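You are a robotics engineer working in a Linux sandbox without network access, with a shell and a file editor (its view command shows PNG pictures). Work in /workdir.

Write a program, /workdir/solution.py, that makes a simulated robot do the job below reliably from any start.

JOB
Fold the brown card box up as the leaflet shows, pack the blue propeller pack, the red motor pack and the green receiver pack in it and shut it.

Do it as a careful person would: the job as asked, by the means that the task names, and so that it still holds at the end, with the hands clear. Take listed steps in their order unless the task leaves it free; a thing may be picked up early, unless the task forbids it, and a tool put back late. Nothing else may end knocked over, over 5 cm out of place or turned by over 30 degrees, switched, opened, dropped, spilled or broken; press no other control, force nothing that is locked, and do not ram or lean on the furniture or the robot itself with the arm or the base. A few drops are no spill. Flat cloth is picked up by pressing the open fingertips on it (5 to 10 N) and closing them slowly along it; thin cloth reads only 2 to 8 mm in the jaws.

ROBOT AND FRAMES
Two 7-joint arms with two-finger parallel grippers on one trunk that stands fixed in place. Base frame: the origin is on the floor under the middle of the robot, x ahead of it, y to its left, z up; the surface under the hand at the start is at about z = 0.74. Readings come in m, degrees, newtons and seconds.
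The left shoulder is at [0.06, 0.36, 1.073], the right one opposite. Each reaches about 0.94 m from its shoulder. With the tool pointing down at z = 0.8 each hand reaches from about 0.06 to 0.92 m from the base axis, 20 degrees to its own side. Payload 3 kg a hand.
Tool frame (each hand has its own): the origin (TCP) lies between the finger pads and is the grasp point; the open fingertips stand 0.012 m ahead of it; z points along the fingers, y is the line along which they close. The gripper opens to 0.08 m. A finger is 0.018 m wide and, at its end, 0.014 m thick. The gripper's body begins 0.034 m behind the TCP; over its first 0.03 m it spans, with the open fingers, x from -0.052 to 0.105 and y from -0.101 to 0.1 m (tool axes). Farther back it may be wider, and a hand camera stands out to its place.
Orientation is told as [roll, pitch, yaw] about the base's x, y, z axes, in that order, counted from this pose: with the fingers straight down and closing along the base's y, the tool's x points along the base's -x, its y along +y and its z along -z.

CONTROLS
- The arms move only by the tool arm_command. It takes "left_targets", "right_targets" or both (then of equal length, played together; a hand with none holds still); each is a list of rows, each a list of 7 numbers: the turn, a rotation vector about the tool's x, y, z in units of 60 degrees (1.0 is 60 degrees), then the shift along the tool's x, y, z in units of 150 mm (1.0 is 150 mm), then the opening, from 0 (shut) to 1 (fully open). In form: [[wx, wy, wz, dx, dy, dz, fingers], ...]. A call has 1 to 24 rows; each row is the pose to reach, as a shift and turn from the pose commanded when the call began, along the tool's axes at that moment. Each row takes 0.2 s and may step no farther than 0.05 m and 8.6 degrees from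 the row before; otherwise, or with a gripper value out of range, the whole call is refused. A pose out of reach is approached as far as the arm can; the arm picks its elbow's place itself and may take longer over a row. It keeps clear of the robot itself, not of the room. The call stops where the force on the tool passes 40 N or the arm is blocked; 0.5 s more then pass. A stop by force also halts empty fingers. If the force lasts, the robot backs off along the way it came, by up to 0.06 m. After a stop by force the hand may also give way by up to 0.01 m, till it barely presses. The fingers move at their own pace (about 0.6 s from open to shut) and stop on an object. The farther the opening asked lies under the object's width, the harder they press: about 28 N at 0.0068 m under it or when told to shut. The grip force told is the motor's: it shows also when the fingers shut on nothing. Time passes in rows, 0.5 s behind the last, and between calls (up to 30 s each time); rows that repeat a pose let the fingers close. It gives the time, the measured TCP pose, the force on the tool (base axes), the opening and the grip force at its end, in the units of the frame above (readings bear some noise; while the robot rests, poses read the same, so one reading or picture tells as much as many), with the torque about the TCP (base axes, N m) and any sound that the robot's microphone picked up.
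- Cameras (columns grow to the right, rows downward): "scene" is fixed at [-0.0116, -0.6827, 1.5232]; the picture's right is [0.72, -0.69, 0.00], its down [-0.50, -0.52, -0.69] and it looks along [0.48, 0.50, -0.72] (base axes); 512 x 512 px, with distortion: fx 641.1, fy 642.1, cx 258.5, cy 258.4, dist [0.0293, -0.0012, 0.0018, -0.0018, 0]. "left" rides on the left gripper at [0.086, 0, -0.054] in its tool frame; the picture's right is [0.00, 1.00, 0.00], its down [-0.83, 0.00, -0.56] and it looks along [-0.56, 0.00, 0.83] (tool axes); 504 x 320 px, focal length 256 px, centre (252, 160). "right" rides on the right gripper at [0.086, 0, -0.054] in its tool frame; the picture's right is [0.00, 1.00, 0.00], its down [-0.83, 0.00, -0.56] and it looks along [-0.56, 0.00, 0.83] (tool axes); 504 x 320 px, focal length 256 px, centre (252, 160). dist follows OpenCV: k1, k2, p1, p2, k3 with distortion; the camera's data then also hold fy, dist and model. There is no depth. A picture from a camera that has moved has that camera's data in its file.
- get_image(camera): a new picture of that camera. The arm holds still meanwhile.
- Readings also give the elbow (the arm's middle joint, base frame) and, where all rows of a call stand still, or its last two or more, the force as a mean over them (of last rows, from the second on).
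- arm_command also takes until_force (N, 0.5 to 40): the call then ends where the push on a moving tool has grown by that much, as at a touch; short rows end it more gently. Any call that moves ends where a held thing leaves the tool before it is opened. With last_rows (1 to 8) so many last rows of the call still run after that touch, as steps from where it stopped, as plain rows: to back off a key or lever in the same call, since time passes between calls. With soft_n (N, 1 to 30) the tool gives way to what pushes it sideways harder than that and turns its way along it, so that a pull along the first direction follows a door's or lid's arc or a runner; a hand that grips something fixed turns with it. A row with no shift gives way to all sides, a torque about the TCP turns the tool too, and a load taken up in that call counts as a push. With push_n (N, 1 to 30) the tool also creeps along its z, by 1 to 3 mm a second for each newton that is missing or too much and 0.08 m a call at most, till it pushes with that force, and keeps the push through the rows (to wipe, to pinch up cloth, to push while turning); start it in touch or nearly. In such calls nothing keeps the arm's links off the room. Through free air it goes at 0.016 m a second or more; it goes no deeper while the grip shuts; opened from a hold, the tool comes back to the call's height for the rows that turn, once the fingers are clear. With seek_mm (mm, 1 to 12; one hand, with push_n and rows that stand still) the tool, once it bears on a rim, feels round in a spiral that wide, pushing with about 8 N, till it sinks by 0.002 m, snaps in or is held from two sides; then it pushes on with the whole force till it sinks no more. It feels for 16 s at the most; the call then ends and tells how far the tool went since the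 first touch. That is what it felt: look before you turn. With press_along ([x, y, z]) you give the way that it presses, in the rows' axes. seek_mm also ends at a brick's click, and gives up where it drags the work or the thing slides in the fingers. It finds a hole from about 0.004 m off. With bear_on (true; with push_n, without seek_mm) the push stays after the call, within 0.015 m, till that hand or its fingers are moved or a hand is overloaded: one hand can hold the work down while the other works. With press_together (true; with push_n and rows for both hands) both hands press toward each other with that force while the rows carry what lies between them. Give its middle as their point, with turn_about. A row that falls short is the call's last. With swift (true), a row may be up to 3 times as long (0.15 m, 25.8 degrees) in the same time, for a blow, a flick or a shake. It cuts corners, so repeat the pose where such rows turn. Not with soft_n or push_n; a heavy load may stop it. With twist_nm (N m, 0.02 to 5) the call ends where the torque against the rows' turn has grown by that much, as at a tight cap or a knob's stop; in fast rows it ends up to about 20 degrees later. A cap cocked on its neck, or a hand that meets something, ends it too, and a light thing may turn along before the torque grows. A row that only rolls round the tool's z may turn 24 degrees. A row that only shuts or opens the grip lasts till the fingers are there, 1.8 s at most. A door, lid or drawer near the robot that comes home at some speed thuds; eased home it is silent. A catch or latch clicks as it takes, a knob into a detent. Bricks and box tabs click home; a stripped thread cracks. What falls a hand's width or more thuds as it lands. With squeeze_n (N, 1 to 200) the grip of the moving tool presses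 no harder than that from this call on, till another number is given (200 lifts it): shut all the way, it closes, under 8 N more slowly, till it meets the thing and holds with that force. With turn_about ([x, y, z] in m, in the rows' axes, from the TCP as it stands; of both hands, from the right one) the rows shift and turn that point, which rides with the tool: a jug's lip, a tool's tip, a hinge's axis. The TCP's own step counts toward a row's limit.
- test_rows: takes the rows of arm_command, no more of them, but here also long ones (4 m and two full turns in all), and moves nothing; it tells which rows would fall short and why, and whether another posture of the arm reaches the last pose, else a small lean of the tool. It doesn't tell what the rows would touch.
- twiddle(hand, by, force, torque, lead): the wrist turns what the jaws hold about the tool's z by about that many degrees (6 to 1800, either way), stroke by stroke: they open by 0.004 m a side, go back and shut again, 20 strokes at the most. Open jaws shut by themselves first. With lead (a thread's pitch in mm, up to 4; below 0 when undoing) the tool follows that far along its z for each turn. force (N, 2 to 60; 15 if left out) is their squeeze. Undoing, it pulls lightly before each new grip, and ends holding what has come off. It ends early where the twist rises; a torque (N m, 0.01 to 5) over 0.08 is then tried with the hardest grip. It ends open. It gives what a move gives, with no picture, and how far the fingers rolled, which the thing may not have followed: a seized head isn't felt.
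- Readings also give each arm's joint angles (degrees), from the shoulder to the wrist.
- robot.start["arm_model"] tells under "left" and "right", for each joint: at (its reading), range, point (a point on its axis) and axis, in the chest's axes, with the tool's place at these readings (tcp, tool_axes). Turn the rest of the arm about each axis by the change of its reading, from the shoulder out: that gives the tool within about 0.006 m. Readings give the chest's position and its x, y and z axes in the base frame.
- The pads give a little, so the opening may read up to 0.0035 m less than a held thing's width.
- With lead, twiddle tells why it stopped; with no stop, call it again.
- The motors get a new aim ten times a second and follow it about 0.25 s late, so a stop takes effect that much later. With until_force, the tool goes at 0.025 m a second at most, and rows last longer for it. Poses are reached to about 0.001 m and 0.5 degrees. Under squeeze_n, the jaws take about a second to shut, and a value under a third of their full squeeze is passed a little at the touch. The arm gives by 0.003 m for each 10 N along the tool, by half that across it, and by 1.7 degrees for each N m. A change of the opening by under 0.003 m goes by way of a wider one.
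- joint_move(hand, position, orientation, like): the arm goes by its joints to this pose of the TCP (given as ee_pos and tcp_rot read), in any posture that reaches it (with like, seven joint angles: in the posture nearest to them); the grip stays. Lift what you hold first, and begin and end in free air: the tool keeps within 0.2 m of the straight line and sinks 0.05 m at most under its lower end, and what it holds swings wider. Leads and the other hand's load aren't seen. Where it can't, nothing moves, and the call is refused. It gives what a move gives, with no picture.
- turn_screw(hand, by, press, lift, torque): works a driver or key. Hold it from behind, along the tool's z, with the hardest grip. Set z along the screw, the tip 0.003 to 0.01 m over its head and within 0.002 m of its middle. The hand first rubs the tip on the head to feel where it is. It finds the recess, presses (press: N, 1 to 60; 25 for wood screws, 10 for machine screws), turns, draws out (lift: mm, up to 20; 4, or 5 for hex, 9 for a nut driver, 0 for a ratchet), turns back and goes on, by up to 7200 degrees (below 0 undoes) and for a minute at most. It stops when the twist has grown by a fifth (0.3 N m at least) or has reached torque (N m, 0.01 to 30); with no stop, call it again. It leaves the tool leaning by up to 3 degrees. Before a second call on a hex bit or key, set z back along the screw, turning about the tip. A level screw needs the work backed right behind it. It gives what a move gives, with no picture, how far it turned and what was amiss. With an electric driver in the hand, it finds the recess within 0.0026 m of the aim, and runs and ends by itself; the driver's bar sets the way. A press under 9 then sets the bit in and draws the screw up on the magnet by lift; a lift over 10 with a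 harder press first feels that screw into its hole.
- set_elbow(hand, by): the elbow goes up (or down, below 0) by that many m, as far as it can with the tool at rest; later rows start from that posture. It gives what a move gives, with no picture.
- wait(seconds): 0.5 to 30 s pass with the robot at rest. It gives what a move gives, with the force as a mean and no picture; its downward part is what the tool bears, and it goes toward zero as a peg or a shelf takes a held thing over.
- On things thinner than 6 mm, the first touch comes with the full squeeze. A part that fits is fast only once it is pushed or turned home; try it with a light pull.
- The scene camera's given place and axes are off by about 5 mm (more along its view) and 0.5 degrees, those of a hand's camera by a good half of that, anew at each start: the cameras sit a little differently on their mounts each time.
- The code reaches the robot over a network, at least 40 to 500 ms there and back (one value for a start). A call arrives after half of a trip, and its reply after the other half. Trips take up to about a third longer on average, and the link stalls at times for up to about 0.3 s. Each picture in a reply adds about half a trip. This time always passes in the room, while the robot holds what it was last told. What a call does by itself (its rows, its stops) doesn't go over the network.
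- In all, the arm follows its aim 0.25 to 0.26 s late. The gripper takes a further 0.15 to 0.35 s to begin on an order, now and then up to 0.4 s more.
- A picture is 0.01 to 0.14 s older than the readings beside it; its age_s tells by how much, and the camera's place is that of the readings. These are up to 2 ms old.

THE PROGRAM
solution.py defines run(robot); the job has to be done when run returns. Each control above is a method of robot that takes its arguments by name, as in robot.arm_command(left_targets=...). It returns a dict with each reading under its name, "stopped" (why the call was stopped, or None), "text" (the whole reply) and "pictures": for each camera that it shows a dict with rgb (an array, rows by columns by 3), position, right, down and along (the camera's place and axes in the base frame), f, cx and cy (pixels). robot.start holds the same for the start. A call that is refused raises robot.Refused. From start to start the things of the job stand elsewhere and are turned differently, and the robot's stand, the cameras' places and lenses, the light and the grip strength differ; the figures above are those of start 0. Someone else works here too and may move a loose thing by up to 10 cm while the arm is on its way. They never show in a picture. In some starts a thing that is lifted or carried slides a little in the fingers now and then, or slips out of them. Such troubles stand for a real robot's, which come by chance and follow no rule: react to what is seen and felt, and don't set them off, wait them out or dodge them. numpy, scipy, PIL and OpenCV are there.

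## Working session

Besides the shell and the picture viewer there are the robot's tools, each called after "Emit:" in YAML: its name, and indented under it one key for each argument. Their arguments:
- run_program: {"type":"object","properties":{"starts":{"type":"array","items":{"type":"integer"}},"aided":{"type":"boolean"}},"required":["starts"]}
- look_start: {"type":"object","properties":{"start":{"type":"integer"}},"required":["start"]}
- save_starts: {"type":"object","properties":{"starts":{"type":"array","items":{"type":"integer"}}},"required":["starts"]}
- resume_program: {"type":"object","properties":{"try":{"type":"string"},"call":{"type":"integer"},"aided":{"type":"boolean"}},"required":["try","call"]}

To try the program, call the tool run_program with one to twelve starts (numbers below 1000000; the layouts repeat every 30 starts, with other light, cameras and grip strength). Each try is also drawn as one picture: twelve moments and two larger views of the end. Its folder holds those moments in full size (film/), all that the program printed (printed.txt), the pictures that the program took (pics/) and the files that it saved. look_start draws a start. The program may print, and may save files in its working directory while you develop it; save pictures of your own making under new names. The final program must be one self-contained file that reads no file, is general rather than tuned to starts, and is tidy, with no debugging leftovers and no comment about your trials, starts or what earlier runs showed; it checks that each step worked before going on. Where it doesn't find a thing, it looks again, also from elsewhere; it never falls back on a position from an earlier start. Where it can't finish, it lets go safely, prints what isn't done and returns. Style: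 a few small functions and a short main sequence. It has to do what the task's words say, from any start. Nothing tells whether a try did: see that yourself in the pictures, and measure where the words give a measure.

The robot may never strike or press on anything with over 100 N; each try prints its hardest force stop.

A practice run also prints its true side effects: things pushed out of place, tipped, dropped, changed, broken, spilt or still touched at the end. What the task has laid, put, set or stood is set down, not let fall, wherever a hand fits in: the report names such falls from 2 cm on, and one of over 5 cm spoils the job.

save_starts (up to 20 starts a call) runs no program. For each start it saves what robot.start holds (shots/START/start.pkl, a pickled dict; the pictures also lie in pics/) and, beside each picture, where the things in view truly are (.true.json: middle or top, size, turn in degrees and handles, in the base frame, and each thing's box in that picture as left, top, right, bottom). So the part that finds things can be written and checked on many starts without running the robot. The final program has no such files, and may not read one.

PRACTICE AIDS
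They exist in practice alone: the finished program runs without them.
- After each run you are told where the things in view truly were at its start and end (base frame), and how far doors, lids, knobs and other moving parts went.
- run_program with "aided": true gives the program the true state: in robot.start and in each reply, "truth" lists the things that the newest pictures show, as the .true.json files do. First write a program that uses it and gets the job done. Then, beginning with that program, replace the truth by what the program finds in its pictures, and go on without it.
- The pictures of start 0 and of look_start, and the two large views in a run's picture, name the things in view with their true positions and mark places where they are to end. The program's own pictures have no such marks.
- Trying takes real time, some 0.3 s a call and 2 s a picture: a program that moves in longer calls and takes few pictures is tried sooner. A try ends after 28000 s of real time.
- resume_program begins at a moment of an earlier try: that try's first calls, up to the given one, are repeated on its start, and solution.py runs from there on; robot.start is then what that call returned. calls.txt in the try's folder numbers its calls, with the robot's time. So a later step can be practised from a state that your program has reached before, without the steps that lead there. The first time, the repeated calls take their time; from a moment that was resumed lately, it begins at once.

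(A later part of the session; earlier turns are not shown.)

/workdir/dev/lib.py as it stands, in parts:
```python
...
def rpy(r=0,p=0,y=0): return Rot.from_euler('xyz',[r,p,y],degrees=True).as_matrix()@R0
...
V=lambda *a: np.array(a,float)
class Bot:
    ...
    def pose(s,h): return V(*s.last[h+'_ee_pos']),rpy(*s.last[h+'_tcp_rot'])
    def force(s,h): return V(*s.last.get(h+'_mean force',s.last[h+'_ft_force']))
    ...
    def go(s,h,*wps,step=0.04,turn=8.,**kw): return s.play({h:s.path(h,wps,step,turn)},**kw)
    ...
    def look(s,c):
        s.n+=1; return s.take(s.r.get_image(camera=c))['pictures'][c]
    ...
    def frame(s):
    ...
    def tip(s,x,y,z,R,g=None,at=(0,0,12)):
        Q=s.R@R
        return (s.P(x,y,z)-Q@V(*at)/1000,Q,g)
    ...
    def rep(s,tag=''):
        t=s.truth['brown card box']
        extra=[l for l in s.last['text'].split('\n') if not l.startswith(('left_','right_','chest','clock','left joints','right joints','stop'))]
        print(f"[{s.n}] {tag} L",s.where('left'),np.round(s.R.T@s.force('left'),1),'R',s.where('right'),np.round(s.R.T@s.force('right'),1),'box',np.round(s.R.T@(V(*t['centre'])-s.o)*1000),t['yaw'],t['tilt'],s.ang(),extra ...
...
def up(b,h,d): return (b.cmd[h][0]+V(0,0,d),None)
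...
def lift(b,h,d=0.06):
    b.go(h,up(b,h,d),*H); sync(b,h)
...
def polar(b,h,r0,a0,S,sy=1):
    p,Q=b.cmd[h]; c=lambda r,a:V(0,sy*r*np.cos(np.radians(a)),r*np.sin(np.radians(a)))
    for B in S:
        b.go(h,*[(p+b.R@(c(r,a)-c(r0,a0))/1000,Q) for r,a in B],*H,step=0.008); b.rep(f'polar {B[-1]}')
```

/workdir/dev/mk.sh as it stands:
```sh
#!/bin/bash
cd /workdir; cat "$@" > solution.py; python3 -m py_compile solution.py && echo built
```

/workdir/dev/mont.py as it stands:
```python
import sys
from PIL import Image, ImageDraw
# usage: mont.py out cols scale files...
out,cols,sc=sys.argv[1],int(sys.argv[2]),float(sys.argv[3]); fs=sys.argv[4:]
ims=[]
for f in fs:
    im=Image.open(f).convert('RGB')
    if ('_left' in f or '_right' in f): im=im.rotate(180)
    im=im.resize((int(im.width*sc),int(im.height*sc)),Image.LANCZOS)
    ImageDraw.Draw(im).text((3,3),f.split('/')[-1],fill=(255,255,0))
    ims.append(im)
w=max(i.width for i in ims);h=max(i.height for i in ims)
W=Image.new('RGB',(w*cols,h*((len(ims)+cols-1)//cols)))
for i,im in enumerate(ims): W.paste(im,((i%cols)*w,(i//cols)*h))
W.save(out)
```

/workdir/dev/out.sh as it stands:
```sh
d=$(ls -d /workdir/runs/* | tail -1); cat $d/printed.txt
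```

Emit:
resume_program:
  try: "runs/026_start0"
  call: 98
  aided: true

```text
start 0: the program ran to its end; ended at 258 s after 61 calls; force stops 1, the hardest at 40 N; side effects: spares box is still touched; spares box right side is still touched; picture: runs/029_start0/film.png
truly, at the start (base frame, m): brown card box middle [0.48, -0.162, 0.741], turned -178.0 degrees; blue propeller pack middle [0.34, 0.184, 0.749], turned -122.0 degrees; brown card box inside top [0.48, -0.164, 0.743], turned -178.0 degrees; red motor pack middle [0.422, 0.145, 0.75], turned 77.0 degrees; green receiver pack middle [0.606, 0.153, 0.748], turned 20.0 degrees; box leaflet middle [0.699, -0.17, 0.873], turned -90.0 degrees; brown card box left side middle [0.577, -0.159, 0.741], turned to -0.0 degrees (shut 90.0, open 0.0); brown card box left back ear middle [0.581, -0.27, 0.741], turned to 0.0 degrees (shut 90.0, open 0.0); brown card box back wall middle [0.484, -0.274, 0.741], turned to -0.0 degrees (shut 90.0, open 0.0); brown card box left front ear middle [0.573, -0.046, 0.741], turned to -0.0 degrees (shut 90.0, open 0.0); brown card box inner wall middle [0.473, 0.007, 0.741], turned to 0.0 degrees (shut 90.0, open 0.0); brown card box front wall middle [0.476, -0.05, 0.741], turned to -0.0 degrees (shut 90.0, open 0.0); brown card box right side middle [0.383, -0.166, 0.741], turned to -0.0 degrees (shut 90.0, open 0.0); brown card box wall top middle [0.475, -0.021, 0.741], turned to -0.0 degrees (shut 90.0, open 0.0); brown card box right back ear middle [0.387, -0.277, 0.741], turned to 0.0 degrees (shut 90.0, open 0.0); brown card box left lid wing middle [0.575, -0.382, 0.741], turned to 0.0 degrees (shut 90.0, open 0.0)
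truly, at the end (base frame, m): brown card box middle [0.462, -0.191, 0.741], turned -178.0 degrees; brown card box inside top [0.462, -0.193, 0.743], turned -178.0 degrees; brown card box left front ear middle [0.517, -0.096, 0.777], turned to 70.1 degrees (shut 90.0, open 0.0); brown card box right front ear middle [0.404, -0.1, 0.775], turned to 70.3 degrees (shut 90.0, open 0.0); brown card box right side middle [0.381, -0.194, 0.766], turned to 69.6 degrees (shut 90.0, open 0.0); brown card box front wall middle [0.457, -0.079, 0.742], turned to 0.9 degrees (shut 90.0, open 0.0); brown card box left side middle [0.545, -0.188, 0.764], turned to 63.0 degrees (shut 90.0, open 0.0); brown card box wall top middle [0.456, -0.05, 0.742], turned to 1.8 degrees (shut 90.0, open 0.0); brown card box right back ear middle [0.41, -0.285, 0.775], turned to 72.1 degrees (shut 90.0, open 0.0); brown card box inner wall middle [0.455, -0.021, 0.744], turned to -0.0 degrees (shut 90.0, open 0.0); brown card box back wall middle [0.466, -0.303, 0.741], turned to 0.0 degrees (shut 90.0, open 0.0); brown card box left back ear middle [0.524, -0.282, 0.776], turned to 69.4 degrees (shut 90.0, open 0.0); brown card box lid middle [0.469, -0.41, 0.741], turned to -0.0 degrees (shut 90.0, open 0.0); brown card box right lid wing middle [0.383, -0.417, 0.742], turned to 0.3 degrees (shut 90.0, open 0.0); brown card box left lid wing middle [0.556, -0.41, 0.742], turned to 0.2 degrees (shut 90.0, open 0.0); box leaflet middle [0.699, -0.17, 0.873], turned -90.0 degrees
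truly, parts that move: brown card box left side turns from 90 (shut) to 0 (open) degrees: -0 at the start, -0 to 63 on the way, 63 at the end; brown card box left back ear turns from 90 (shut) to 0 (open) degrees: 0 at the start, 0 to 69.6 on the way, 69.4 at the end; brown card box back wall turns from 90 (shut) to 0 (open) degrees: -0 at the start, -0.1 to 0.1 on the way, 0 at the end; brown card box left front ear turns from 90 (shut) to 0 (open) degrees: -0 at the start, -0 to 70.4 on the way, 70.1 at the end; brown card box inner wall turns from 90 (shut) to 0 (open) degrees: 0 at the start, -1.6 to 13.7 on the way, -0 at the end; brown card box front wall turns from 90 (shut) to 0 (open) degrees: -0 at the start, -0 to 10.3 on the way, 0.9 at the end; brown card box right side turns from 90 (shut) to 0 (open) degrees: -0 at the start, -0 to 71.2 on the way, 69.6 at the end; brown card box wall top turns from 90 (shut) to 0 (open) degrees: -0 at the start, -0 to 14.5 on the way, 1.8 at the end
34.7] [0.  6.5 1.6] R [  0.7 -28.4   3.1] [-3.4 -3.1 21.1] box [ 0. -0.  1.] -178.0 0 rbe=72 iw=10 wt=11 fw=8 rfe=70 lfe=70 rs=70 lbe=70 ls=63 
[24] polar (105.5, 24.0) L [  2.  189.6  44.7] [-0.9  6.1  2.1] R [  0.6 -28.1   3.3] [-3.3 -3.2 20.9] box [ 0. -0.  1.] -178.0 0 rbe=72 iw=14 wt=14 fw=10 rfe=70 lfe=70 rs=70 lbe=70 ls=63 
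[25] polar (104.5, 30.0) L [  2.  181.8  53.5] [ 0.2  0.3 -0.2] R [  0.7 -28.1   3.4] [-3.  -3.  21.2] box [ 0. -0.  1.] -178.0 0 rbe=72 iw=-2 rfe=70 lfe=70 rs=70 lbe=70 ls=63 
[27] released L [  2.  210.9   8.9] [-0.4  0.1 -0. ] R [  0.7 -28.    3.3] [-3.  -2.7 20.9] box [ 0. -0.  1.] -178.0 0 rbe=72 iw=-2 rfe=70 lfe=70 rs=70 lbe=70 ls=63 
  stop: row 2 (left hand): the force on the tool passed its limit at 40 
[50] edge 19 L [  1.1 177.7   0.4] [-0.   0.3  0.5] R [  0.8 -28.    3.5] [-0.2 -0.4  0.6] box [  2. -24.   1.] -178.0 0 rbe=72 rfe=70 lfe=70 rs=70 lbe=69 ls=63 
[51] polar (107.0, 15.0) L [  1.7 174.   19.1] [-0.3 -0.1 -0.1] R [  0.8 -28.    3.5] [-0.5 -0.   0.6] box [  2. -25.   1.] -178.0 0 rbe=72 wt=2 fw=1 rfe=70 lfe=70 rs=70 lbe=69 ls=63 
[52] polar (105.5, 25.0) L [  1.8 166.1  36.4] [-0.1  0.  -0.1] R [  0.7 -28.    3.5] [-0.1 -0.2  0.8] box [  2. -25.   1.] -178.0 0 rbe=72 wt=2 fw=1 rfe=70 lfe=70 rs=70 lbe=69 ls=63 
[53] polar (103.5, 35.0) L [  1.6 154.4  50.5] [ 0.2 -0.1  0.3] R [  0.7 -28.    3.6] [-0.3  0.1  0.7] box [  2. -25.   1.] -178.0 0 rbe=72 wt=2 rfe=70 lfe=70 rs=70 lbe=69 ls=63 
[54] polar (101.0, 45.0) L [  1.8 141.6  62.7] [ 0.2  0.  -0.1] R [  0.7 -28.    3.6] [-0.3 -0.2  0.8] box [  2. -25.   1.] -178.0 0 rbe=72 wt=2 rfe=70 lfe=70 rs=70 lbe=69 ls=63 
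[55] polar (98.0, 55.0) L [  2.9 127.   71.6] [-0.1 -0.1  0. ] R [  0.7 -28.    3.6] [-0.2 -0.3  0.4] box [  2. -25.   1.] -178.0 0 rbe=72 wt=2 rfe=70 lfe=70 rs=70 lbe=69 ls=63 
[56] polar (94.0, 65.0) L [  2.1 110.2  76.7] [ 0.1  0.5 -0.1] R [  0.7 -28.    3.6] [-0.2 -0.1  0.5] box [  2. -25.   1.] -178.0 0 rbe=72 wt=2 rfe=70 lfe=70 rs=70 lbe=69 ls=63 
[57] polar (88.0, 75.0) L [ 2.1 93.4 76.6] [-0.1 -0.1  0. ] R [  0.8 -27.9   3.6] [0.  0.2 0.1] box [  2. -25.   1.] -178.0 0 rbe=72 wt=2 rfe=70 lfe=70 rs=70 lbe=69 ls=63 
[58] polar (80.0, 90.0) L [ 2.8 70.  71.4] [-0.2  0.1  0. ] R [  0.7 -28.    3.6] [-0.4 -0.   0.6] box [  3. -25.   1.] -178.0 0 rbe=72 wt=2 rfe=70 lfe=70 rs=70 lbe=69 ls=63 
[61] end L [ 2.8 70.  71.4] [-0.2  0.1  0. ] R [  0.7 -28.    3.6] [-0.4 -0.   0.6] box [  3. -25.   1.] -178.0 0 rbe=72 wt=2 rfe=70 lfe=70 rs=70 lbe=69 ls=63
```

```bash
cd /workdir; head -12 runs/029_start0/printed.txt; ls runs/029_start0/pics; python3 dev/mont.py /tmp/m.png 3 1.0 runs/029_start0/pics/*.png
```

```text
[4] start L [ -1.  228.6 111.3] [-0.   0.2 -0.3] R [   0.8 -181.5   96.9] [-0.5  0.1  0.4] box [ 0. -0.  2.] -179.0 0 rbe=72 rfe=71 lfe=70 lbe=70 
[8] near L [  1.3 215.3  99.2] [ 0.3 -0.1 -0.2] R [  0.5 -28.4   3.6] [-0.2 -0.1  1.2] box [ 0. -0.  1.] -179.0 0 rbe=72 rfe=71 lfe=70 rs=71 lbe=70 ls=63 
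[9] bear L [  1.  215.3  99.4] [-0.1 -0.  -0. ] R [  0.4 -28.3   3.1] [-3.9 -2.5 20. ] box [ 0. -0.  1.] -179.0 0 rbe=72 rfe=71 lfe=70 rs=71 lbe=70 ls=63 
[21] edge 7 L [  1.8 202.4   0.8] [ 1.2  8.2 -0. ] R [  0.6 -28.2   3.1] [-3.8 -2.8 21.1] box [0. 1. 1.] -178.0 0 rbe=72 rfe=70 lfe=70 rs=70 lbe=70 ls=63 
[22] polar (107.3, 10.0) L [  1.9 200.4  19.5] [0.1 7.8 1. ] R [  0.7 -28.3   3.1] [-3.3 -3.3 21.3] box [ 0. -0.  1.] -178.0 0 rbe=72 iw=6 wt=6 fw=4 rfe=70 lfe=70 rs=70 lbe=70 ls=63 
[23] polar (106.5, 18.0) L [  1.7 195.2  34.7] [0.  6.5 1.6] R [  0.7 -28.4   3.1] [-3.4 -3.1 21.1] box [ 0. -0.  1.] -178.0 0 rbe=72 iw=10 wt=11 fw=8 rfe=70 lfe=70 rs=70 lbe=70 ls=63 
[24] polar (105.5, 24.0) L [  2.  189.6  44.7] [-0.9  6.1  2.1] R [  0.6 -28.1   3.3] [-3.3 -3.2 20.9] box [ 0. -0.  1.] -178.0 0 rbe=72 iw=14 wt=14 fw=10 rfe=70 lfe=70 rs=70 lbe=70 ls=63 
[25] polar (104.5, 30.0) L [  2.  181.8  53.5] [ 0.2  0.3 -0.2] R [  0.7 -28.1   3.4] [-3.  -3.  21.2] box [ 0. -0.  1.] -178.0 0 rbe=72 iw=-2 rfe=70 lfe=70 rs=70 lbe=70 ls=63 
[27] released L [  2.  210.9   8.9] [-0.4  0.1 -0. ] R [  0.7 -28.    3.3] [-3.  -2.7 20.9] box [ 0. -0.  1.] -178.0 0 rbe=72 iw=-2 rfe=70 lfe=70 rs=70 lbe=70 ls=63 
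  stop: row 2 (left hand): the force on the tool passed its limit at 40 
[50] edge 19 L [  1.1 177.7   0.4] [-0.   0.3  0.5] R [  0.8 -28.    3.5] [-0.2 -0.4  0.6] box [  2. -24.   1.] -178.0 0 rbe=72 rfe=70 lfe=70 rs=70 lbe=69 ls=63 
[51] polar (107.0, 15.0) L [  1.7 174.   19.1] [-0.3 -0.1 -0.1] R [  0.8 -28.    3.5] [-0.5 -0.   0.6] box [  2. -25.   1.] -178.0 0 rbe=72 wt=2 fw=1 rfe=70 lfe=70 rs=70 lbe=69 ls=63 
127_left.json
127_left.png
129_left.json
129_left.png
130_right.json
130_right.png
131_scene.json
131_scene.png
138_right.json
138_right.png
139_scene.json
139_scene.png
156_left.json
156_left.png
193_left.json
193_left.png
194_right.json
194_right.png
195_scene.json
195_scene.png
```

View /tmp/m.png

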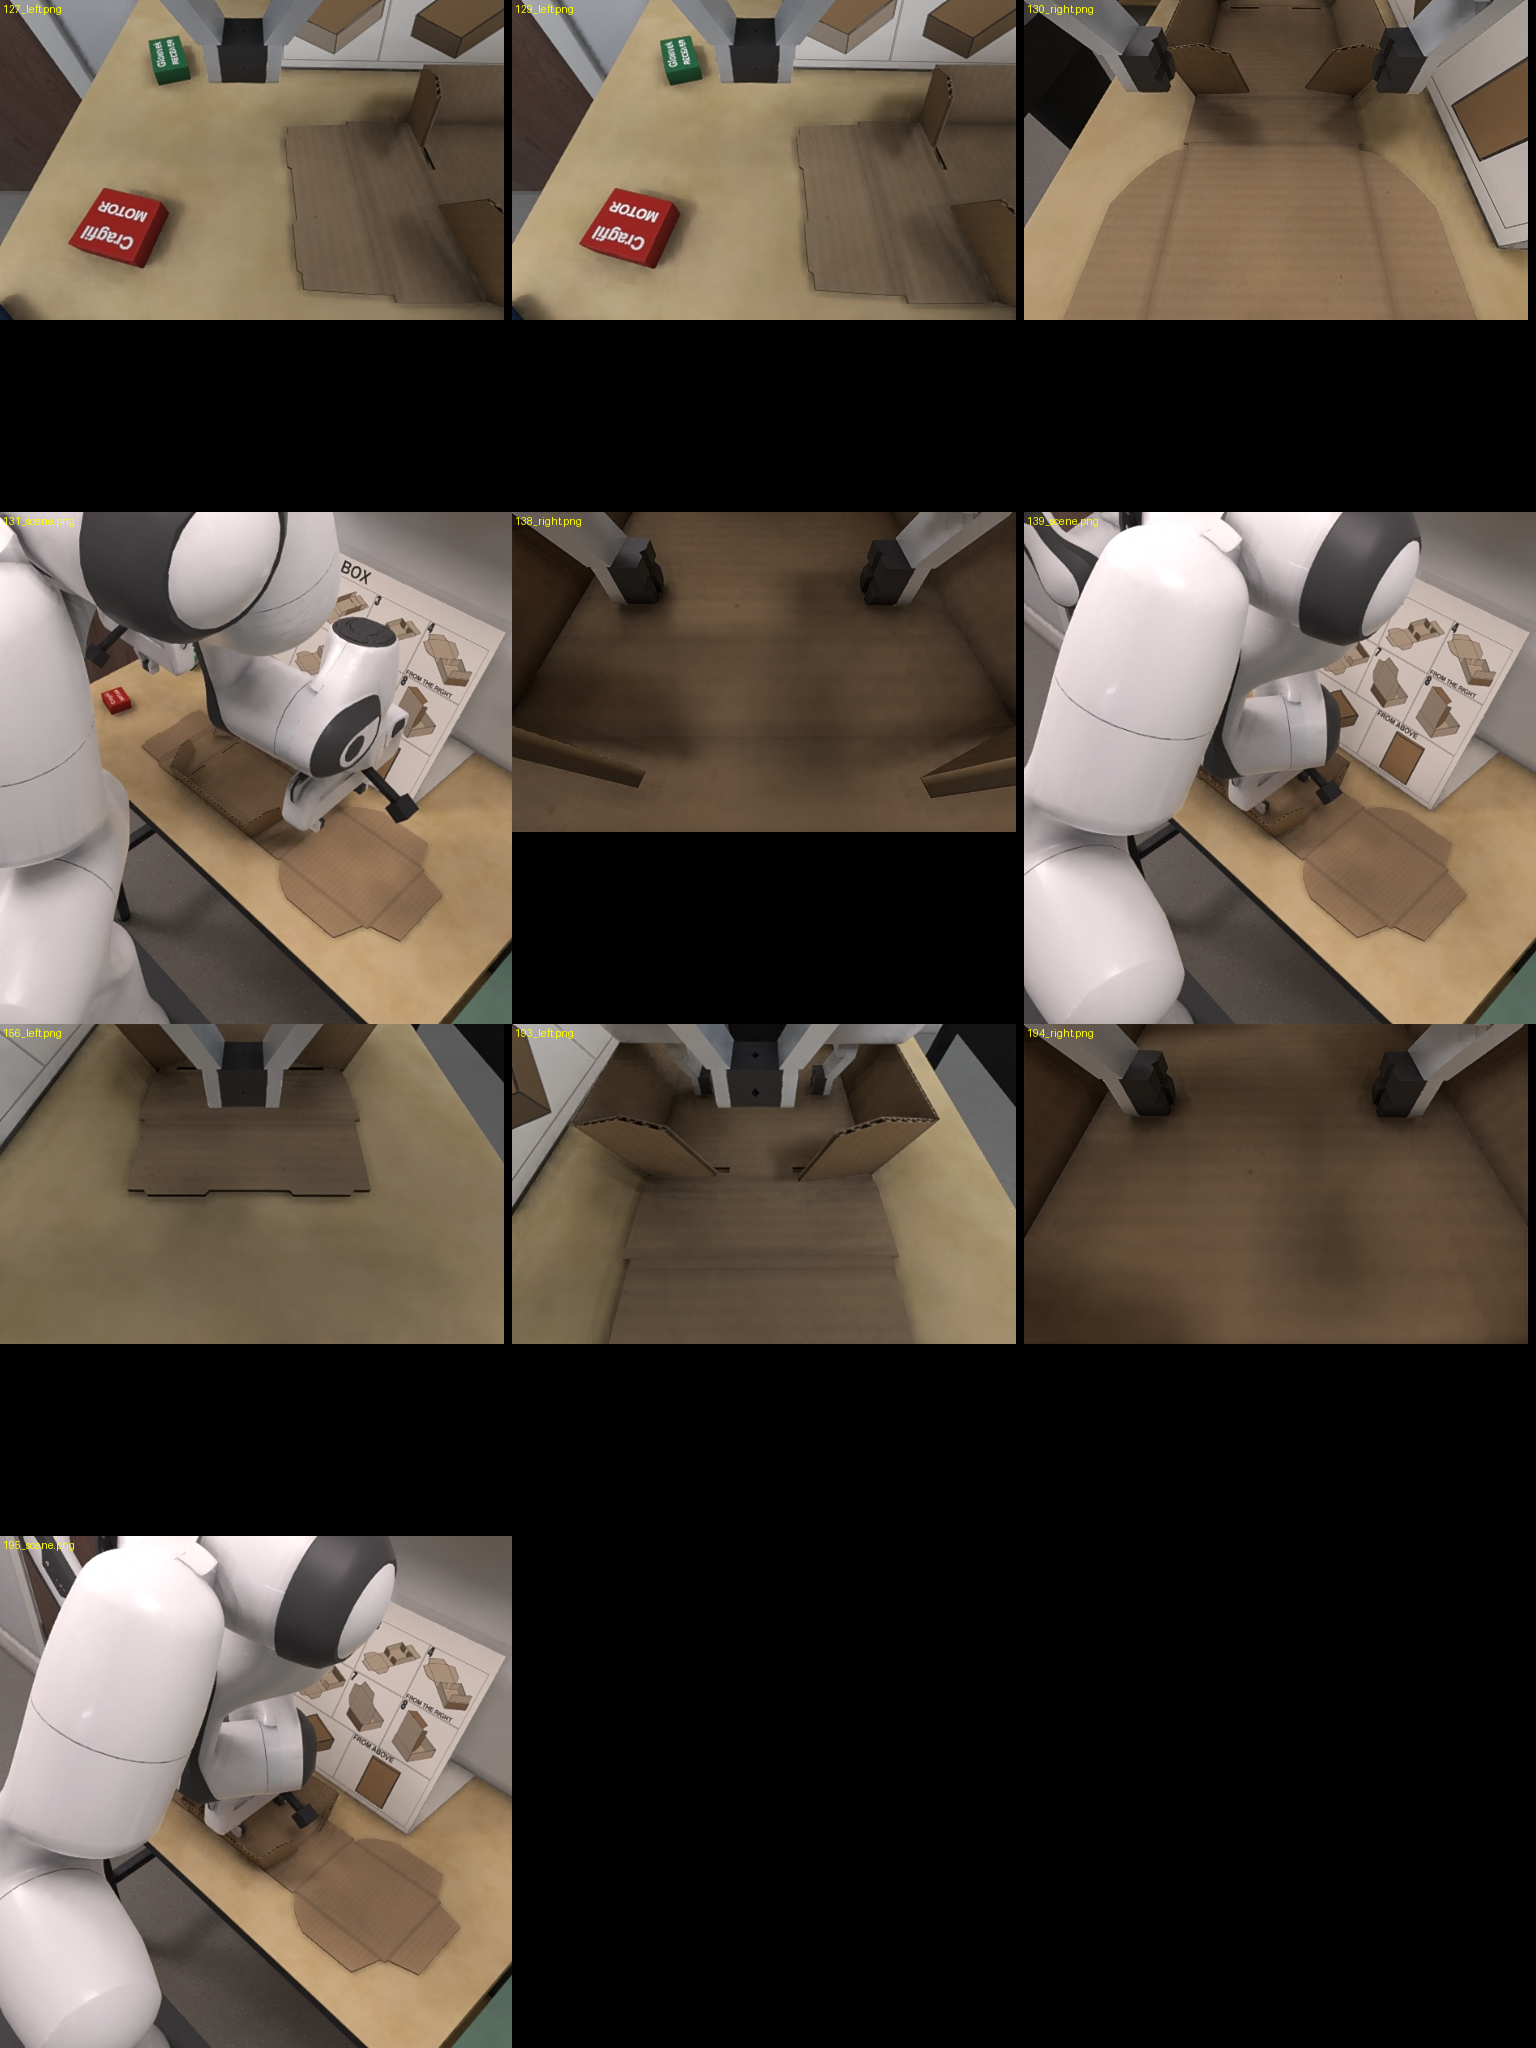

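```bash
cd /workdir; cat >> dev/lib.py <<'E'

def touch(b,h,w,n=1.5):
    p,Q,g=w
    b.go(h,(p+V(0,0,0.02),Q,g)); b.go(h,(p+V(0,0,0.004),Q,g),step=0.008)
    b.go(h,(p-V(0,0,0.004),Q,g),step=0.0007,until_force=n)
def A(a0,a1,r0,r1,n=5): return list(zip(np.linspace(r0,r1,n+1)[1:].round(1).tolist(),np.linspace(a0,a1,n+1)[1:].round(1).tolist()))
def hold_base(b,y=-30):
    R='right'; Q=rpy(0,0,90)
    b.go(R,b.tip(0,y,100,Q,1)); touch(b,R,b.tip(0,y,3,Q,1))
    b.go(R,*[(None,)]*6,push_n=22,bear_on=True); b.rep('bear')
E
cat > dev/e22.py <<'E'
def run(robot):
    b=Bot(robot); L,R='left','right'
    lift(b,R,0.1); b.look('left'); b.look('right'); b.frame(); b.rep('start')
    Q=rpy(0,0,-90); at=(-9,0,12)
    b.go(L,b.tip(0,215,100,Q,0))
    hold_base(b)
    b.look('left')
    touch(b,L,b.tip(0,200,0,Q,0,at)); b.rep('table')
    b.go(L,*[(None,)]*3); b.rep('table')
    b.go(L,(b.cmd[L][0]+b.R@V(0,-0.012,0),None),step=0.0006,until_force=6); b.rep('edge')
    b.go(L,*[(None,)]*3); b.rep('edge')
    polar(b,L,56.5,0,[A(0,15,56.5,56.4),A(15,30,56.4,56),A(30,42,56,55.5,4),A(42,52,55.5,55,4)])
    b.go(L,b.tip(0,192,32,Q,0,at),b.tip(0,200,16,Q,0,at),b.tip(0,200,6,Q,0,at),*H,step=0.008); b.rep('released')
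    b.look('left')
    for B in (A(10,25,106,102),A(25,40,102,99),A(40,55,99,96),A(55,70,96,92),A(70,80,92,84),A(80,90,84,75)):
        b.go(L,*[b.tip(0,86.5+r*np.cos(np.radians(a)),1.5+r*np.sin(np.radians(a))-12,Q,0,at) for r,a in B],*H,step=0.008); b.rep(f'up {B[-1]}')
    b.look('left'); b.look('scene'); b.rep('end')
E
dev/mk.sh dev/lib.py dev/e22.py
```

```text
built
```

Emit:
resume_program:
  try: "runs/026_start0"
  call: 98
  aided: true

```text
start 0: the program ran to its end; ended at 218 s after 30 calls; force stops 0; side effects: spares box is still touched; spares box right side is still touched; picture: runs/030_start0/film.png
truly, at the start (base frame, m): brown card box middle [0.48, -0.162, 0.741], turned -178.0 degrees; blue propeller pack middle [0.34, 0.184, 0.749], turned -122.0 degrees; brown card box inside top [0.48, -0.164, 0.743], turned -178.0 degrees; red motor pack middle [0.422, 0.145, 0.75], turned 77.0 degrees; green receiver pack middle [0.606, 0.153, 0.748], turned 20.0 degrees; box leaflet middle [0.699, -0.17, 0.873], turned -90.0 degrees; brown card box left side middle [0.577, -0.159, 0.741], turned to -0.0 degrees (shut 90.0, open 0.0); brown card box left back ear middle [0.581, -0.27, 0.741], turned to 0.0 degrees (shut 90.0, open 0.0); brown card box back wall middle [0.484, -0.274, 0.741], turned to -0.0 degrees (shut 90.0, open 0.0); brown card box left front ear middle [0.573, -0.046, 0.741], turned to -0.0 degrees (shut 90.0, open 0.0); brown card box inner wall middle [0.473, 0.007, 0.741], turned to 0.0 degrees (shut 90.0, open 0.0); brown card box front wall middle [0.476, -0.05, 0.741], turned to -0.0 degrees (shut 90.0, open 0.0); brown card box right side middle [0.383, -0.166, 0.741], turned to -0.0 degrees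 (shut 90.0, open 0.0); brown card box wall top middle [0.475, -0.021, 0.741], turned to -0.0 degrees (shut 90.0, open 0.0); brown card box right back ear middle [0.387, -0.277, 0.741], turned to 0.0 degrees (shut 90.0, open 0.0); brown card box left lid wing middle [0.575, -0.382, 0.741], turned to 0.0 degrees (shut 90.0, open 0.0)
truly, at the end (base frame, m): brown card box middle [0.46, -0.165, 0.741], turned -178.0 degrees; brown card box inside top [0.46, -0.167, 0.743], turned -178.0 degrees; brown card box right front ear middle [0.403, -0.073, 0.775], turned to 70.5 degrees (shut 90.0, open 0.0); brown card box left front ear middle [0.516, -0.07, 0.777], turned to 70.3 degrees (shut 90.0, open 0.0); brown card box front wall middle [0.456, -0.053, 0.742], turned to 0.0 degrees (shut 90.0, open 0.0); brown card box back wall middle [0.463, -0.277, 0.741], turned to 0.1 degrees (shut 90.0, open 0.0); brown card box right back ear middle [0.408, -0.258, 0.775], turned to 72.3 degrees (shut 90.0, open 0.0); brown card box right side middle [0.379, -0.167, 0.766], turned to 70.2 degrees (shut 90.0, open 0.0); brown card box wall top middle [0.456, -0.024, 0.742], turned to -0.0 degrees (shut 90.0, open 0.0); brown card box left side middle [0.543, -0.163, 0.764], turned to 62.9 degrees (shut 90.0, open 0.0); brown card box left back ear middle [0.521, -0.256, 0.776], turned to 69.5 degrees (shut 90.0, open 0.0); brown card box inner wall middle [0.455, 0.005, 0.742], turned to 0.2 degrees (shut 90.0, open 0.0); brown card box lid middle [0.466, -0.384, 0.742], turned to -0.1 degrees (shut 90.0, open 0.0); brown card box right lid wing middle [0.379, -0.39, 0.742], turned to 0.3 degrees (shut 90.0, open 0.0); brown card box left lid wing middle [0.552, -0.385, 0.742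], turned to 0.2 degrees (shut 90.0, open 0.0); box leaflet middle [0.699, -0.17, 0.873], turned -90.0 degrees
truly, parts that move: brown card box left side turns from 90 (shut) to 0 (open) degrees: -0 at the start, -0 to 62.9 on the way, 62.9 at the end; brown card box left back ear turns from 90 (shut) to 0 (open) degrees: 0 at the start, 0 to 69.6 on the way, 69.5 at the end; brown card box back wall turns from 90 (shut) to 0 (open) degrees: -0 at the start, -0.1 to 0.1 on the way, 0.1 at the end; brown card box left front ear turns from 90 (shut) to 0 (open) degrees: -0 at the start, -0 to 70.4 on the way, 70.3 at the end; brown card box inner wall turns from 90 (shut) to 0 (open) degrees: 0 at the start, 0 to 0.3 on the way, 0.2 at the end; brown card box front wall turns from 90 (shut) to 0 (open) degrees: -0 at the start, -0 to -0 on the way, 0 at the end; brown card box right side turns from 90 (shut) to 0 (open) degrees: -0 at the start, -0 to 71.2 on the way, 70.2 at the end; brown card box wall top turns from 90 (shut) to 0 (open) degrees: -0 at the start, -0 to -0 on the way, -0 at the end
   3.1] [-4.3 -2.6 21. ] box [0. 1. 1.] -178.0 0 rbe=72 rfe=71 lfe=70 rs=71 lbe=70 ls=63 
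[14] table L [  1.2 209.5   0.5] [ 0.1  0.  -0.1] R [ -0.1 -29.    3.1] [-3.8 -3.4 21.1] box [0. 1. 1.] -178.0 0 rbe=72 rfe=71 lfe=70 rs=71 lbe=70 ls=63 
[15] edge L [  0.8 207.9   0.6] [-0.1 -0.5  0.3] R [ -0.1 -28.9   3.1] [-3.3 -3.5 22.1] box [0. 1. 1.] -178.0 0 rbe=72 rfe=71 lfe=70 rs=70 lbe=70 ls=63 
[16] edge L [  0.8 207.9   0.7] [0.  0.1 0.1] R [ -0.1 -28.9   3.1] [-3.9 -3.2 20.9] box [0. 1. 1.] -178.0 0 rbe=72 rfe=71 lfe=70 rs=70 lbe=70 ls=63 
[17] polar (56.4, 15.0) L [  1.  206.   14.6] [-0.2  0.1 -0. ] R [  0.  -28.9   3.1] [-3.7 -2.5 21.2] box [0. 1. 1.] -178.0 0 rbe=72 rfe=70 lfe=70 rs=70 lbe=70 ls=63 
[18] polar (56.0, 30.0) L [  1.5 199.3  28.3] [-0.2 -0.   0. ] R [  0.  -28.8   3.1] [-3.3 -2.6 20.5] box [0. 1. 1.] -178.0 0 rbe=72 rfe=70 lfe=70 rs=70 lbe=70 ls=63 
[19] polar (55.5, 42.0) L [  0.7 192.3  36.5] [-0.1  0.   0. ] R [  0.  -28.8   3.1] [-3.3 -2.6 20.5] box [0. 1. 1.] -178.0 0 rbe=72 rfe=70 lfe=70 rs=70 lbe=70 ls=63 
[20] polar (55.0, 52.0) L [  1.  184.5  43.1] [-0.5 -0.2 -0.2] R [  0.  -28.8   3.1] [-3.7 -2.5 20.7] box [0. 1. 1.] -178.0 0 rbe=72 rfe=70 lfe=70 rs=70 lbe=70 ls=63 
[21] released L [  1.  208.4   5.9] [-0.   0.3 -0.1] R [  0.2 -28.7   3.1] [-4.1 -3.5 21.3] box [0. 1. 1.] -178.0 0 rbe=72 rfe=70 lfe=70 rs=70 lbe=70 ls=63 
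[23] up (102.0, 25.0) L [  1.2 187.2  32.3] [-0.2  0.   0.2] R [  0.2 -28.7   3.1] [-4.  -3.2 21.4] box [0. 1. 1.] -178.0 0 rbe=72 rfe=70 lfe=70 rs=70 lbe=70 ls=63 
[24] up (99.0, 40.0) L [  1.  170.1  52.2] [-0.2 -0.2  0.1] R [  0.2 -28.6   3.1] [-3.2 -3.6 21.4] box [0. 1. 1.] -178.0 0 rbe=72 rfe=70 lfe=70 rs=70 lbe=70 ls=63 
[25] up (96.0, 55.0) L [  0.1 149.6  68.2] [ 0.1 -0.1  0.3] R [  0.3 -28.6   3.1] [-3.8 -3.6 21.1] box [0. 1. 1.] -178.0 0 rbe=72 rfe=70 lfe=70 rs=70 lbe=70 ls=63 
[26] up (92.0, 70.0) L [  0.6 127.8  75.6] [-0.  -0.3  0.4] R [  0.3 -28.6   3.1] [-3.8 -2.6 20.9] box [0. 1. 1.] -178.0 0 rbe=72 rfe=70 lfe=70 rs=70 lbe=70 ls=63 
[27] up (84.0, 80.0) L [  0.6 109.2  72.3] [0.  0.3 0.1] R [  0.2 -28.5   3.1] [-3.7 -2.7 20.8] box [1. 1. 1.] -178.0 0 rbe=72 rfe=70 lfe=70 rs=70 lbe=70 ls=63 
[28] up (75.0, 90.0) L [ 0.7 94.6 64.5] [ 0.  -0.3 -0.2] R [  0.2 -28.5   3.1] [-3.3 -2.6 20.8] box [1. 1. 1.] -178.0 0 rbe=72 rfe=70 lfe=70 rs=70 lbe=70 ls=63 
[30] end L [ 0.7 94.6 64.5] [ 0.  -0.3 -0.2] R [  0.2 -28.5   3.1] [-3.3 -2.6 20.8] box [1. 1. 1.] -178.0 0 rbe=72 rfe=70 lfe=70 rs=70 lbe=70 ls=63
```

```bash
cd /workdir; dev/out.sh | head -14
```

```text
[3] start L [ -0.9 228.5 111.3] [-0.1  0.2 -0.3] R [   1.1 -181.2   96.8] [-0.5  0.1  0.4] box [ 0. -0.  2.] -179.0 0 rbe=72 rfe=71 lfe=70 lbe=70 
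[9] bear L [  1.  215.2  99.3] [ 0.2 -0.   0.2] R [ -0.2 -29.1   3.1] [-4.6 -3.4 20.5] box [0. 1. 1.] -179.0 0 rbe=72 rfe=71 lfe=70 rs=71 lbe=70 ls=63 
[13] table L [  1.1 209.5   0.4] [-0.3  0.2 -0.2] R [ -0.1 -29.    3.1] [-4.3 -2.6 21. ] box [0. 1. 1.] -178.0 0 rbe=72 rfe=71 lfe=70 rs=71 lbe=70 ls=63 
[14] table L [  1.2 209.5   0.5] [ 0.1  0.  -0.1] R [ -0.1 -29.    3.1] [-3.8 -3.4 21.1] box [0. 1. 1.] -178.0 0 rbe=72 rfe=71 lfe=70 rs=71 lbe=70 ls=63 
[15] edge L [  0.8 207.9   0.6] [-0.1 -0.5  0.3] R [ -0.1 -28.9   3.1] [-3.3 -3.5 22.1] box [0. 1. 1.] -178.0 0 rbe=72 rfe=71 lfe=70 rs=70 lbe=70 ls=63 
[16] edge L [  0.8 207.9   0.7] [0.  0.1 0.1] R [ -0.1 -28.9   3.1] [-3.9 -3.2 20.9] box [0. 1. 1.] -178.0 0 rbe=72 rfe=71 lfe=70 rs=70 lbe=70 ls=63 
[17] polar (56.4, 15.0) L [  1.  206.   14.6] [-0.2  0.1 -0. ] R [  0.  -28.9   3.1] [-3.7 -2.5 21.2] box [0. 1. 1.] -178.0 0 rbe=72 rfe=70 lfe=70 rs=70 lbe=70 ls=63 
[18] polar (56.0, 30.0) L [  1.5 199.3  28.3] [-0.2 -0.   0. ] R [  0.  -28.8   3.1] [-3.3 -2.6 20.5] box [0. 1. 1.] -178.0 0 rbe=72 rfe=70 lfe=70 rs=70 lbe=70 ls=63 
[19] polar (55.5, 42.0) L [  0.7 192.3  36.5] [-0.1  0.   0. ] R [  0.  -28.8   3.1] [-3.3 -2.6 20.5] box [0. 1. 1.] -178.0 0 rbe=72 rfe=70 lfe=70 rs=70 lbe=70 ls=63 
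[20] polar (55.0, 52.0) L [  1.  184.5  43.1] [-0.5 -0.2 -0.2] R [  0.  -28.8   3.1] [-3.7 -2.5 20.7] box [0. 1. 1.] -178.0 0 rbe=72 rfe=70 lfe=70 rs=70 lbe=70 ls=63 
[21] released L [  1.  208.4   5.9] [-0.   0.3 -0.1] R [  0.2 -28.7   3.1] [-4.1 -3.5 21.3] box [0. 1. 1.] -178.0 0 rbe=72 rfe=70 lfe=70 rs=70 lbe=70 ls=63 
[23] up (102.0, 25.0) L [  1.2 187.2  32.3] [-0.2  0.   0.2] R [  0.2 -28.7   3.1] [-4.  -3.2 21.4] box [0. 1. 1.] -178.0 0 rbe=72 rfe=70 lfe=70 rs=70 lbe=70 ls=63 
[24] up (99.0, 40.0) L [  1.  170.1  52.2] [-0.2 -0.2  0.1] R [  0.2 -28.6   3.1] [-3.2 -3.6 21.4] box [0. 1. 1.] -178.0 0 rbe=72 rfe=70 lfe=70 rs=70 lbe=70 ls=63 
[25] up (96.0, 55.0) L [  0.1 149.6  68.2] [ 0.1 -0.1  0.3] R [  0.3 -28.6   3.1] [-3.8 -3.6 21.1] box [0. 1. 1.] -178.0 0 rbe=72 rfe=70 lfe=70 rs=70 lbe=70 ls=63 
```

```bash
cd /workdir; cat >> dev/lib.py <<'E'

def lean_in(b,h,d,n,far=0.012):
    d=b.R@V(*d); f=0; p0=b.cmd[h][0]
    for k in range(6):
        left=far-(b.cmd[h][0]-p0)@d
        if left<0.0005: break
        if f<1.5: b.go(h,(b.cmd[h][0]+d*left,None),step=0.0006,until_force=n-2)
        else: b.go(h,(b.cmd[h][0]+d*(n-f)/4000,None))
        b.go(h,*[(None,)]*3); f=-b.force(h)@d; b.rep('lean')
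        if f>n-1: break
    return f
E
cat > dev/e22.py <<'E'
def run(robot):
    b=Bot(robot); L,R='left','right'
    lift(b,R,0.1); b.look('left'); b.look('right'); b.frame(); b.rep('start')
    Q=rpy(0,0,-90); at=(-9,0,12)
    b.go(L,b.tip(0,215,100,Q,0))
    hold_base(b)
    b.look('left')
    touch(b,L,b.tip(0,199,0,Q,0,at)); b.rep('table')
    b.go(L,up(b,L,0.0004))
    assert lean_in(b,L,(0,-1,0),8)>6
    polar(b,L,56.5,0,[A(0,15,56.5,56.4),A(15,30,56.4,56),A(30,42,56,55.5,4),A(42,52,55.5,55,4)])
    b.go(L,b.tip(0,192,32,Q,0,at),b.tip(0,200,16,Q,0,at),b.tip(0,200,6,Q,0,at),*H,step=0.008); b.rep('released')
    b.look('left')
    for B in (A(10,25,106,102),A(25,40,102,99),A(40,55,99,96),A(55,70,96,92),A(70,80,92,84),A(80,90,84,75)):
        b.go(L,*[b.tip(0,86.5+r*np.cos(np.radians(a)),1.5+r*np.sin(np.radians(a))-12,Q,0,at) for r,a in B],*H,step=0.008); b.rep(f'up {B[-1]}')
    b.look('left'); b.look('scene'); b.rep('end')
E
dev/mk.sh dev/lib.py dev/e22.py
```

```text
built
```

Emit:
resume_program:
  try: "runs/026_start0"
  call: 98
  aided: true

```text
start 0: the program crashed; ended at 208 s after 26 calls; force stops 0; side effects: spares box is still touched; spares box inner is still touched; spares box right side is still touched; picture: runs/031_start0/film.png
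truly, at the start (base frame, m): brown card box middle [0.48, -0.162, 0.741], turned -178.0 degrees; blue propeller pack middle [0.34, 0.184, 0.749], turned -122.0 degrees; brown card box inside top [0.48, -0.164, 0.743], turned -178.0 degrees; red motor pack middle [0.422, 0.145, 0.75], turned 77.0 degrees; green receiver pack middle [0.606, 0.153, 0.748], turned 20.0 degrees; box leaflet middle [0.699, -0.17, 0.873], turned -90.0 degrees; brown card box left side middle [0.577, -0.159, 0.741], turned to -0.0 degrees (shut 90.0, open 0.0); brown card box left back ear middle [0.581, -0.27, 0.741], turned to 0.0 degrees (shut 90.0, open 0.0); brown card box back wall middle [0.484, -0.274, 0.741], turned to -0.0 degrees (shut 90.0, open 0.0); brown card box left front ear middle [0.573, -0.046, 0.741], turned to -0.0 degrees (shut 90.0, open 0.0); brown card box inner wall middle [0.473, 0.007, 0.741], turned to 0.0 degrees (shut 90.0, open 0.0); brown card box front wall middle [0.476, -0.05, 0.741], turned to -0.0 degrees (shut 90.0, open 0.0); brown card box right side middle [0.383, -0.166, 0.741], turned to -0.0 degrees (shut 90.0, open 0.0); brown card box wall top middle [0.475, -0.021, 0.741], turned to -0.0 degrees (shut 90.0, open 0.0); brown card box right back ear middle [0.387, -0.277, 0.741], turned to 0.0 degrees (shut 90.0, open 0.0); brown card box left lid wing middle [0.575, -0.382, 0.741], turned to 0.0 degrees (shut 90.0, open 0.0)
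truly, at the end (base frame, m): brown card box middle [0.459, -0.165, 0.741], turned -178.0 degrees; brown card box inside top [0.459, -0.167, 0.743], turned -178.0 degrees; red motor pack middle [0.422, 0.145, 0.75], turned 77.0 degrees; green receiver pack middle [0.606, 0.153, 0.748], turned 20.0 degrees; brown card box inner wall middle [0.455, 0.004, 0.742], turned to 0.1 degrees (shut 90.0, open 0.0); brown card box wall top middle [0.455, -0.024, 0.742], turned to -0.0 degrees (shut 90.0, open 0.0); brown card box back wall middle [0.462, -0.277, 0.741], turned to 0.1 degrees (shut 90.0, open 0.0); brown card box right side middle [0.379, -0.167, 0.766], turned to 70.4 degrees (shut 90.0, open 0.0); brown card box right back ear middle [0.407, -0.258, 0.775], turned to 72.3 degrees (shut 90.0, open 0.0); brown card box left side middle [0.542, -0.163, 0.764], turned to 62.9 degrees (shut 90.0, open 0.0); brown card box front wall middle [0.456, -0.053, 0.742], turned to 0.1 degrees (shut 90.0, open 0.0); brown card box left back ear middle [0.521, -0.257, 0.776], turned to 69.6 degrees (shut 90.0, open 0.0); brown card box right front ear middle [0.403, -0.074, 0.775], turned to 70.5 degrees (shut 90.0, open 0.0); brown card box left front ear middle [0.515, -0.071, 0.777], turned to 70.3 degrees (shut 90.0, open 0.0); brown card box lid middle [0.465, -0.384, 0.742], turned to -0.1 degrees (shut 90.0, open 0.0); brown card box right lid wing middle [0.379, -0.39, 0.742], turned to 0.3 degrees (shut 90.0, open 0.0)
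truly, parts that move: brown card box left side turns from 90 (shut) to 0 (open) degrees: -0 at the start, -0 to 62.9 on the way, 62.9 at the end; brown card box left back ear turns from 90 (shut) to 0 (open) degrees: 0 at the start, 0 to 69.6 on the way, 69.6 at the end; brown card box back wall turns from 90 (shut) to 0 (open) degrees: -0 at the start, -0.1 to 0.1 on the way, 0.1 at the end; brown card box left front ear turns from 90 (shut) to 0 (open) degrees: -0 at the start, -0 to 70.4 on the way, 70.3 at the end; brown card box inner wall turns from 90 (shut) to 0 (open) degrees: 0 at the start, 0 to 0.3 on the way, 0.1 at the end; brown card box front wall turns from 90 (shut) to 0 (open) degrees: -0 at the start, -0 to 0.1 on the way, 0.1 at the end; brown card box right side turns from 90 (shut) to 0 (open) degrees: -0 at the start, -0 to 71.2 on the way, 70.4 at the end; brown card box wall top turns from 90 (shut) to 0 (open) degrees: -0 at the start, -0 to -0 on the way, -0 at the end
[3] start L [ -0.9 228.4 111.3] [-0.1  0.2 -0.3] R [   1.  -181.2   96.5] [-0.5  0.1  0.4] box [ 0. -0.  2.] -179.0 0 rbe=72 rfe=71 lfe=70 lbe=70 
[9] bear L [  1.1 215.4  99.3] [-0.2  0.1  0.1] R [ -0.6 -28.3   3.2] [-4.4 -2.6 19.9] box [ 0. -0.  1.] -179.0 0 rbe=72 rfe=71 lfe=70 rs=71 lbe=70 ls=63 
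[13] table L [  1.  208.7   0.3] [ 0.2 -0.2 -0.1] R [ -0.5 -28.2   3.2] [-3.1 -3.5 20.9] box [0. 1. 1.] -178.0 0 rbe=72 rfe=71 lfe=70 rs=71 lbe=70 ls=63 
[16] lean L [  1.6 205.4   0.6] [ 0.  -0.  -0.1] R [ -0.3 -28.1   3.2] [-3.3 -2.8 20.9] box [0. 1. 1.] -178.0 0 rbe=72 rfe=71 lfe=70 rs=71 lbe=70 ls=63 
[18] lean L [  1.8 204.5   0.6] [ 0.2 -0.   0.2] R [ -0.3 -28.1   3.2] [-3.4 -3.  21.1] box [0. 1. 1.] -178.0 0 rbe=72 rfe=71 lfe=70 rs=70 lbe=70 ls=63 
[20] lean L [  1.1 203.    0.7] [ 0.1  0.  -0.2] R [ -0.2 -28.    3.2] [-3.4 -2.5 21. ] box [0. 1. 1.] -178.0 0 rbe=72 rfe=70 lfe=70 rs=70 lbe=70 ls=63 
[22] lean L [  1.3 202.7   0.6] [-0.  -0.1 -0.1] R [ -0.2 -28.    3.2] [-3.4 -2.8 20.9] box [0. 1. 1.] -178.0 0 rbe=72 rfe=70 lfe=70 rs=70 lbe=70 ls=63 
[24] lean L [  1.3 202.6   0.6] [-0.  -0.   0.1] R [ -0.2 -27.9   3.2] [-2.8 -2.8 20.6] box [0. 1. 1.] -178.0 0 rbe=72 rfe=70 lfe=70 rs=70 lbe=70 ls=63 
[26] lean L [  1.7 202.7   0.6] [-0.2 -0.   0.3] R [ -0.1 -27.9   3.2] [-3.1 -2.7 20.7] box [0. 1. 1.] -178.0 0 rbe=72 rfe=70 lfe=70 rs=70 lbe=70 ls=63 
Traceback (most recent call last):
  File "solution.py", line 252, in run
    assert lean_in(b,L,(0,-1,0),8)>6
           ^^^^^^^^^^^^^^^^^^^^^^^^^
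AssertionError
```

```bash
cd /workdir; dev/out.sh | head -8
```

```text
[3] start L [ -0.9 228.4 111.3] [-0.1  0.2 -0.3] R [   1.  -181.2   96.5] [-0.5  0.1  0.4] box [ 0. -0.  2.] -179.0 0 rbe=72 rfe=71 lfe=70 lbe=70 
[9] bear L [  1.1 215.4  99.3] [-0.2  0.1  0.1] R [ -0.6 -28.3   3.2] [-4.4 -2.6 19.9] box [ 0. -0.  1.] -179.0 0 rbe=72 rfe=71 lfe=70 rs=71 lbe=70 ls=63 
[13] table L [  1.  208.7   0.3] [ 0.2 -0.2 -0.1] R [ -0.5 -28.2   3.2] [-3.1 -3.5 20.9] box [0. 1. 1.] -178.0 0 rbe=72 rfe=71 lfe=70 rs=71 lbe=70 ls=63 
[16] lean L [  1.6 205.4   0.6] [ 0.  -0.  -0.1] R [ -0.3 -28.1   3.2] [-3.3 -2.8 20.9] box [0. 1. 1.] -178.0 0 rbe=72 rfe=71 lfe=70 rs=71 lbe=70 ls=63 
[18] lean L [  1.8 204.5   0.6] [ 0.2 -0.   0.2] R [ -0.3 -28.1   3.2] [-3.4 -3.  21.1] box [0. 1. 1.] -178.0 0 rbe=72 rfe=71 lfe=70 rs=70 lbe=70 ls=63 
[20] lean L [  1.1 203.    0.7] [ 0.1  0.  -0.2] R [ -0.2 -28.    3.2] [-3.4 -2.5 21. ] box [0. 1. 1.] -178.0 0 rbe=72 rfe=70 lfe=70 rs=70 lbe=70 ls=63 
[22] lean L [  1.3 202.7   0.6] [-0.  -0.1 -0.1] R [ -0.2 -28.    3.2] [-3.4 -2.8 20.9] box [0. 1. 1.] -178.0 0 rbe=72 rfe=70 lfe=70 rs=70 lbe=70 ls=63 
[24] lean L [  1.3 202.6   0.6] [-0.  -0.   0.1] R [ -0.2 -27.9   3.2] [-2.8 -2.8 20.6] box [0. 1. 1.] -178.0 0 rbe=72 rfe=70 lfe=70 rs=70 lbe=70 ls=63 
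```

```bash
cd /workdir; cat >> dev/lib.py <<'E'

def lean_in(b,h,d,n,z,far=0.012):
    d=b.R@V(*d); f=0; p0=b.cmd[h][0]
    for k in range(14):
        if (b.cmd[h][0]-p0)@d>far: break
        e=z-b.pose(h)[0][2]; dz=0.6*e if e>0 else 0.4*min(0,e+0.0003)
        st=np.clip((n+1-f)/4000,0.0005,0.002)
        p=b.cmd[h][0]
        b.go(h,(p+d*st+V(0,0,dz),None),*H,step=0.0011); f=-b.force(h)@d; b.rep('lean')
        if f>n: break
    return f
E
python3 - <<'E'
s=open('/workdir/dev/e22.py').read()
s=s.replace("""    b.go(L,up(b,L,0.0004))
    assert lean_in(b,L,(0,-1,0),8)>6""","""    z=b.pose(L)[0][2]+0.0007; b.go(L,up(b,L,0.0008))
    assert lean_in(b,L,(0,-1,0),7,z)>6""")
open('/workdir/dev/e22.py','w').write(s)
E
dev/mk.sh dev/lib.py dev/e22.py
```

```text
built
```

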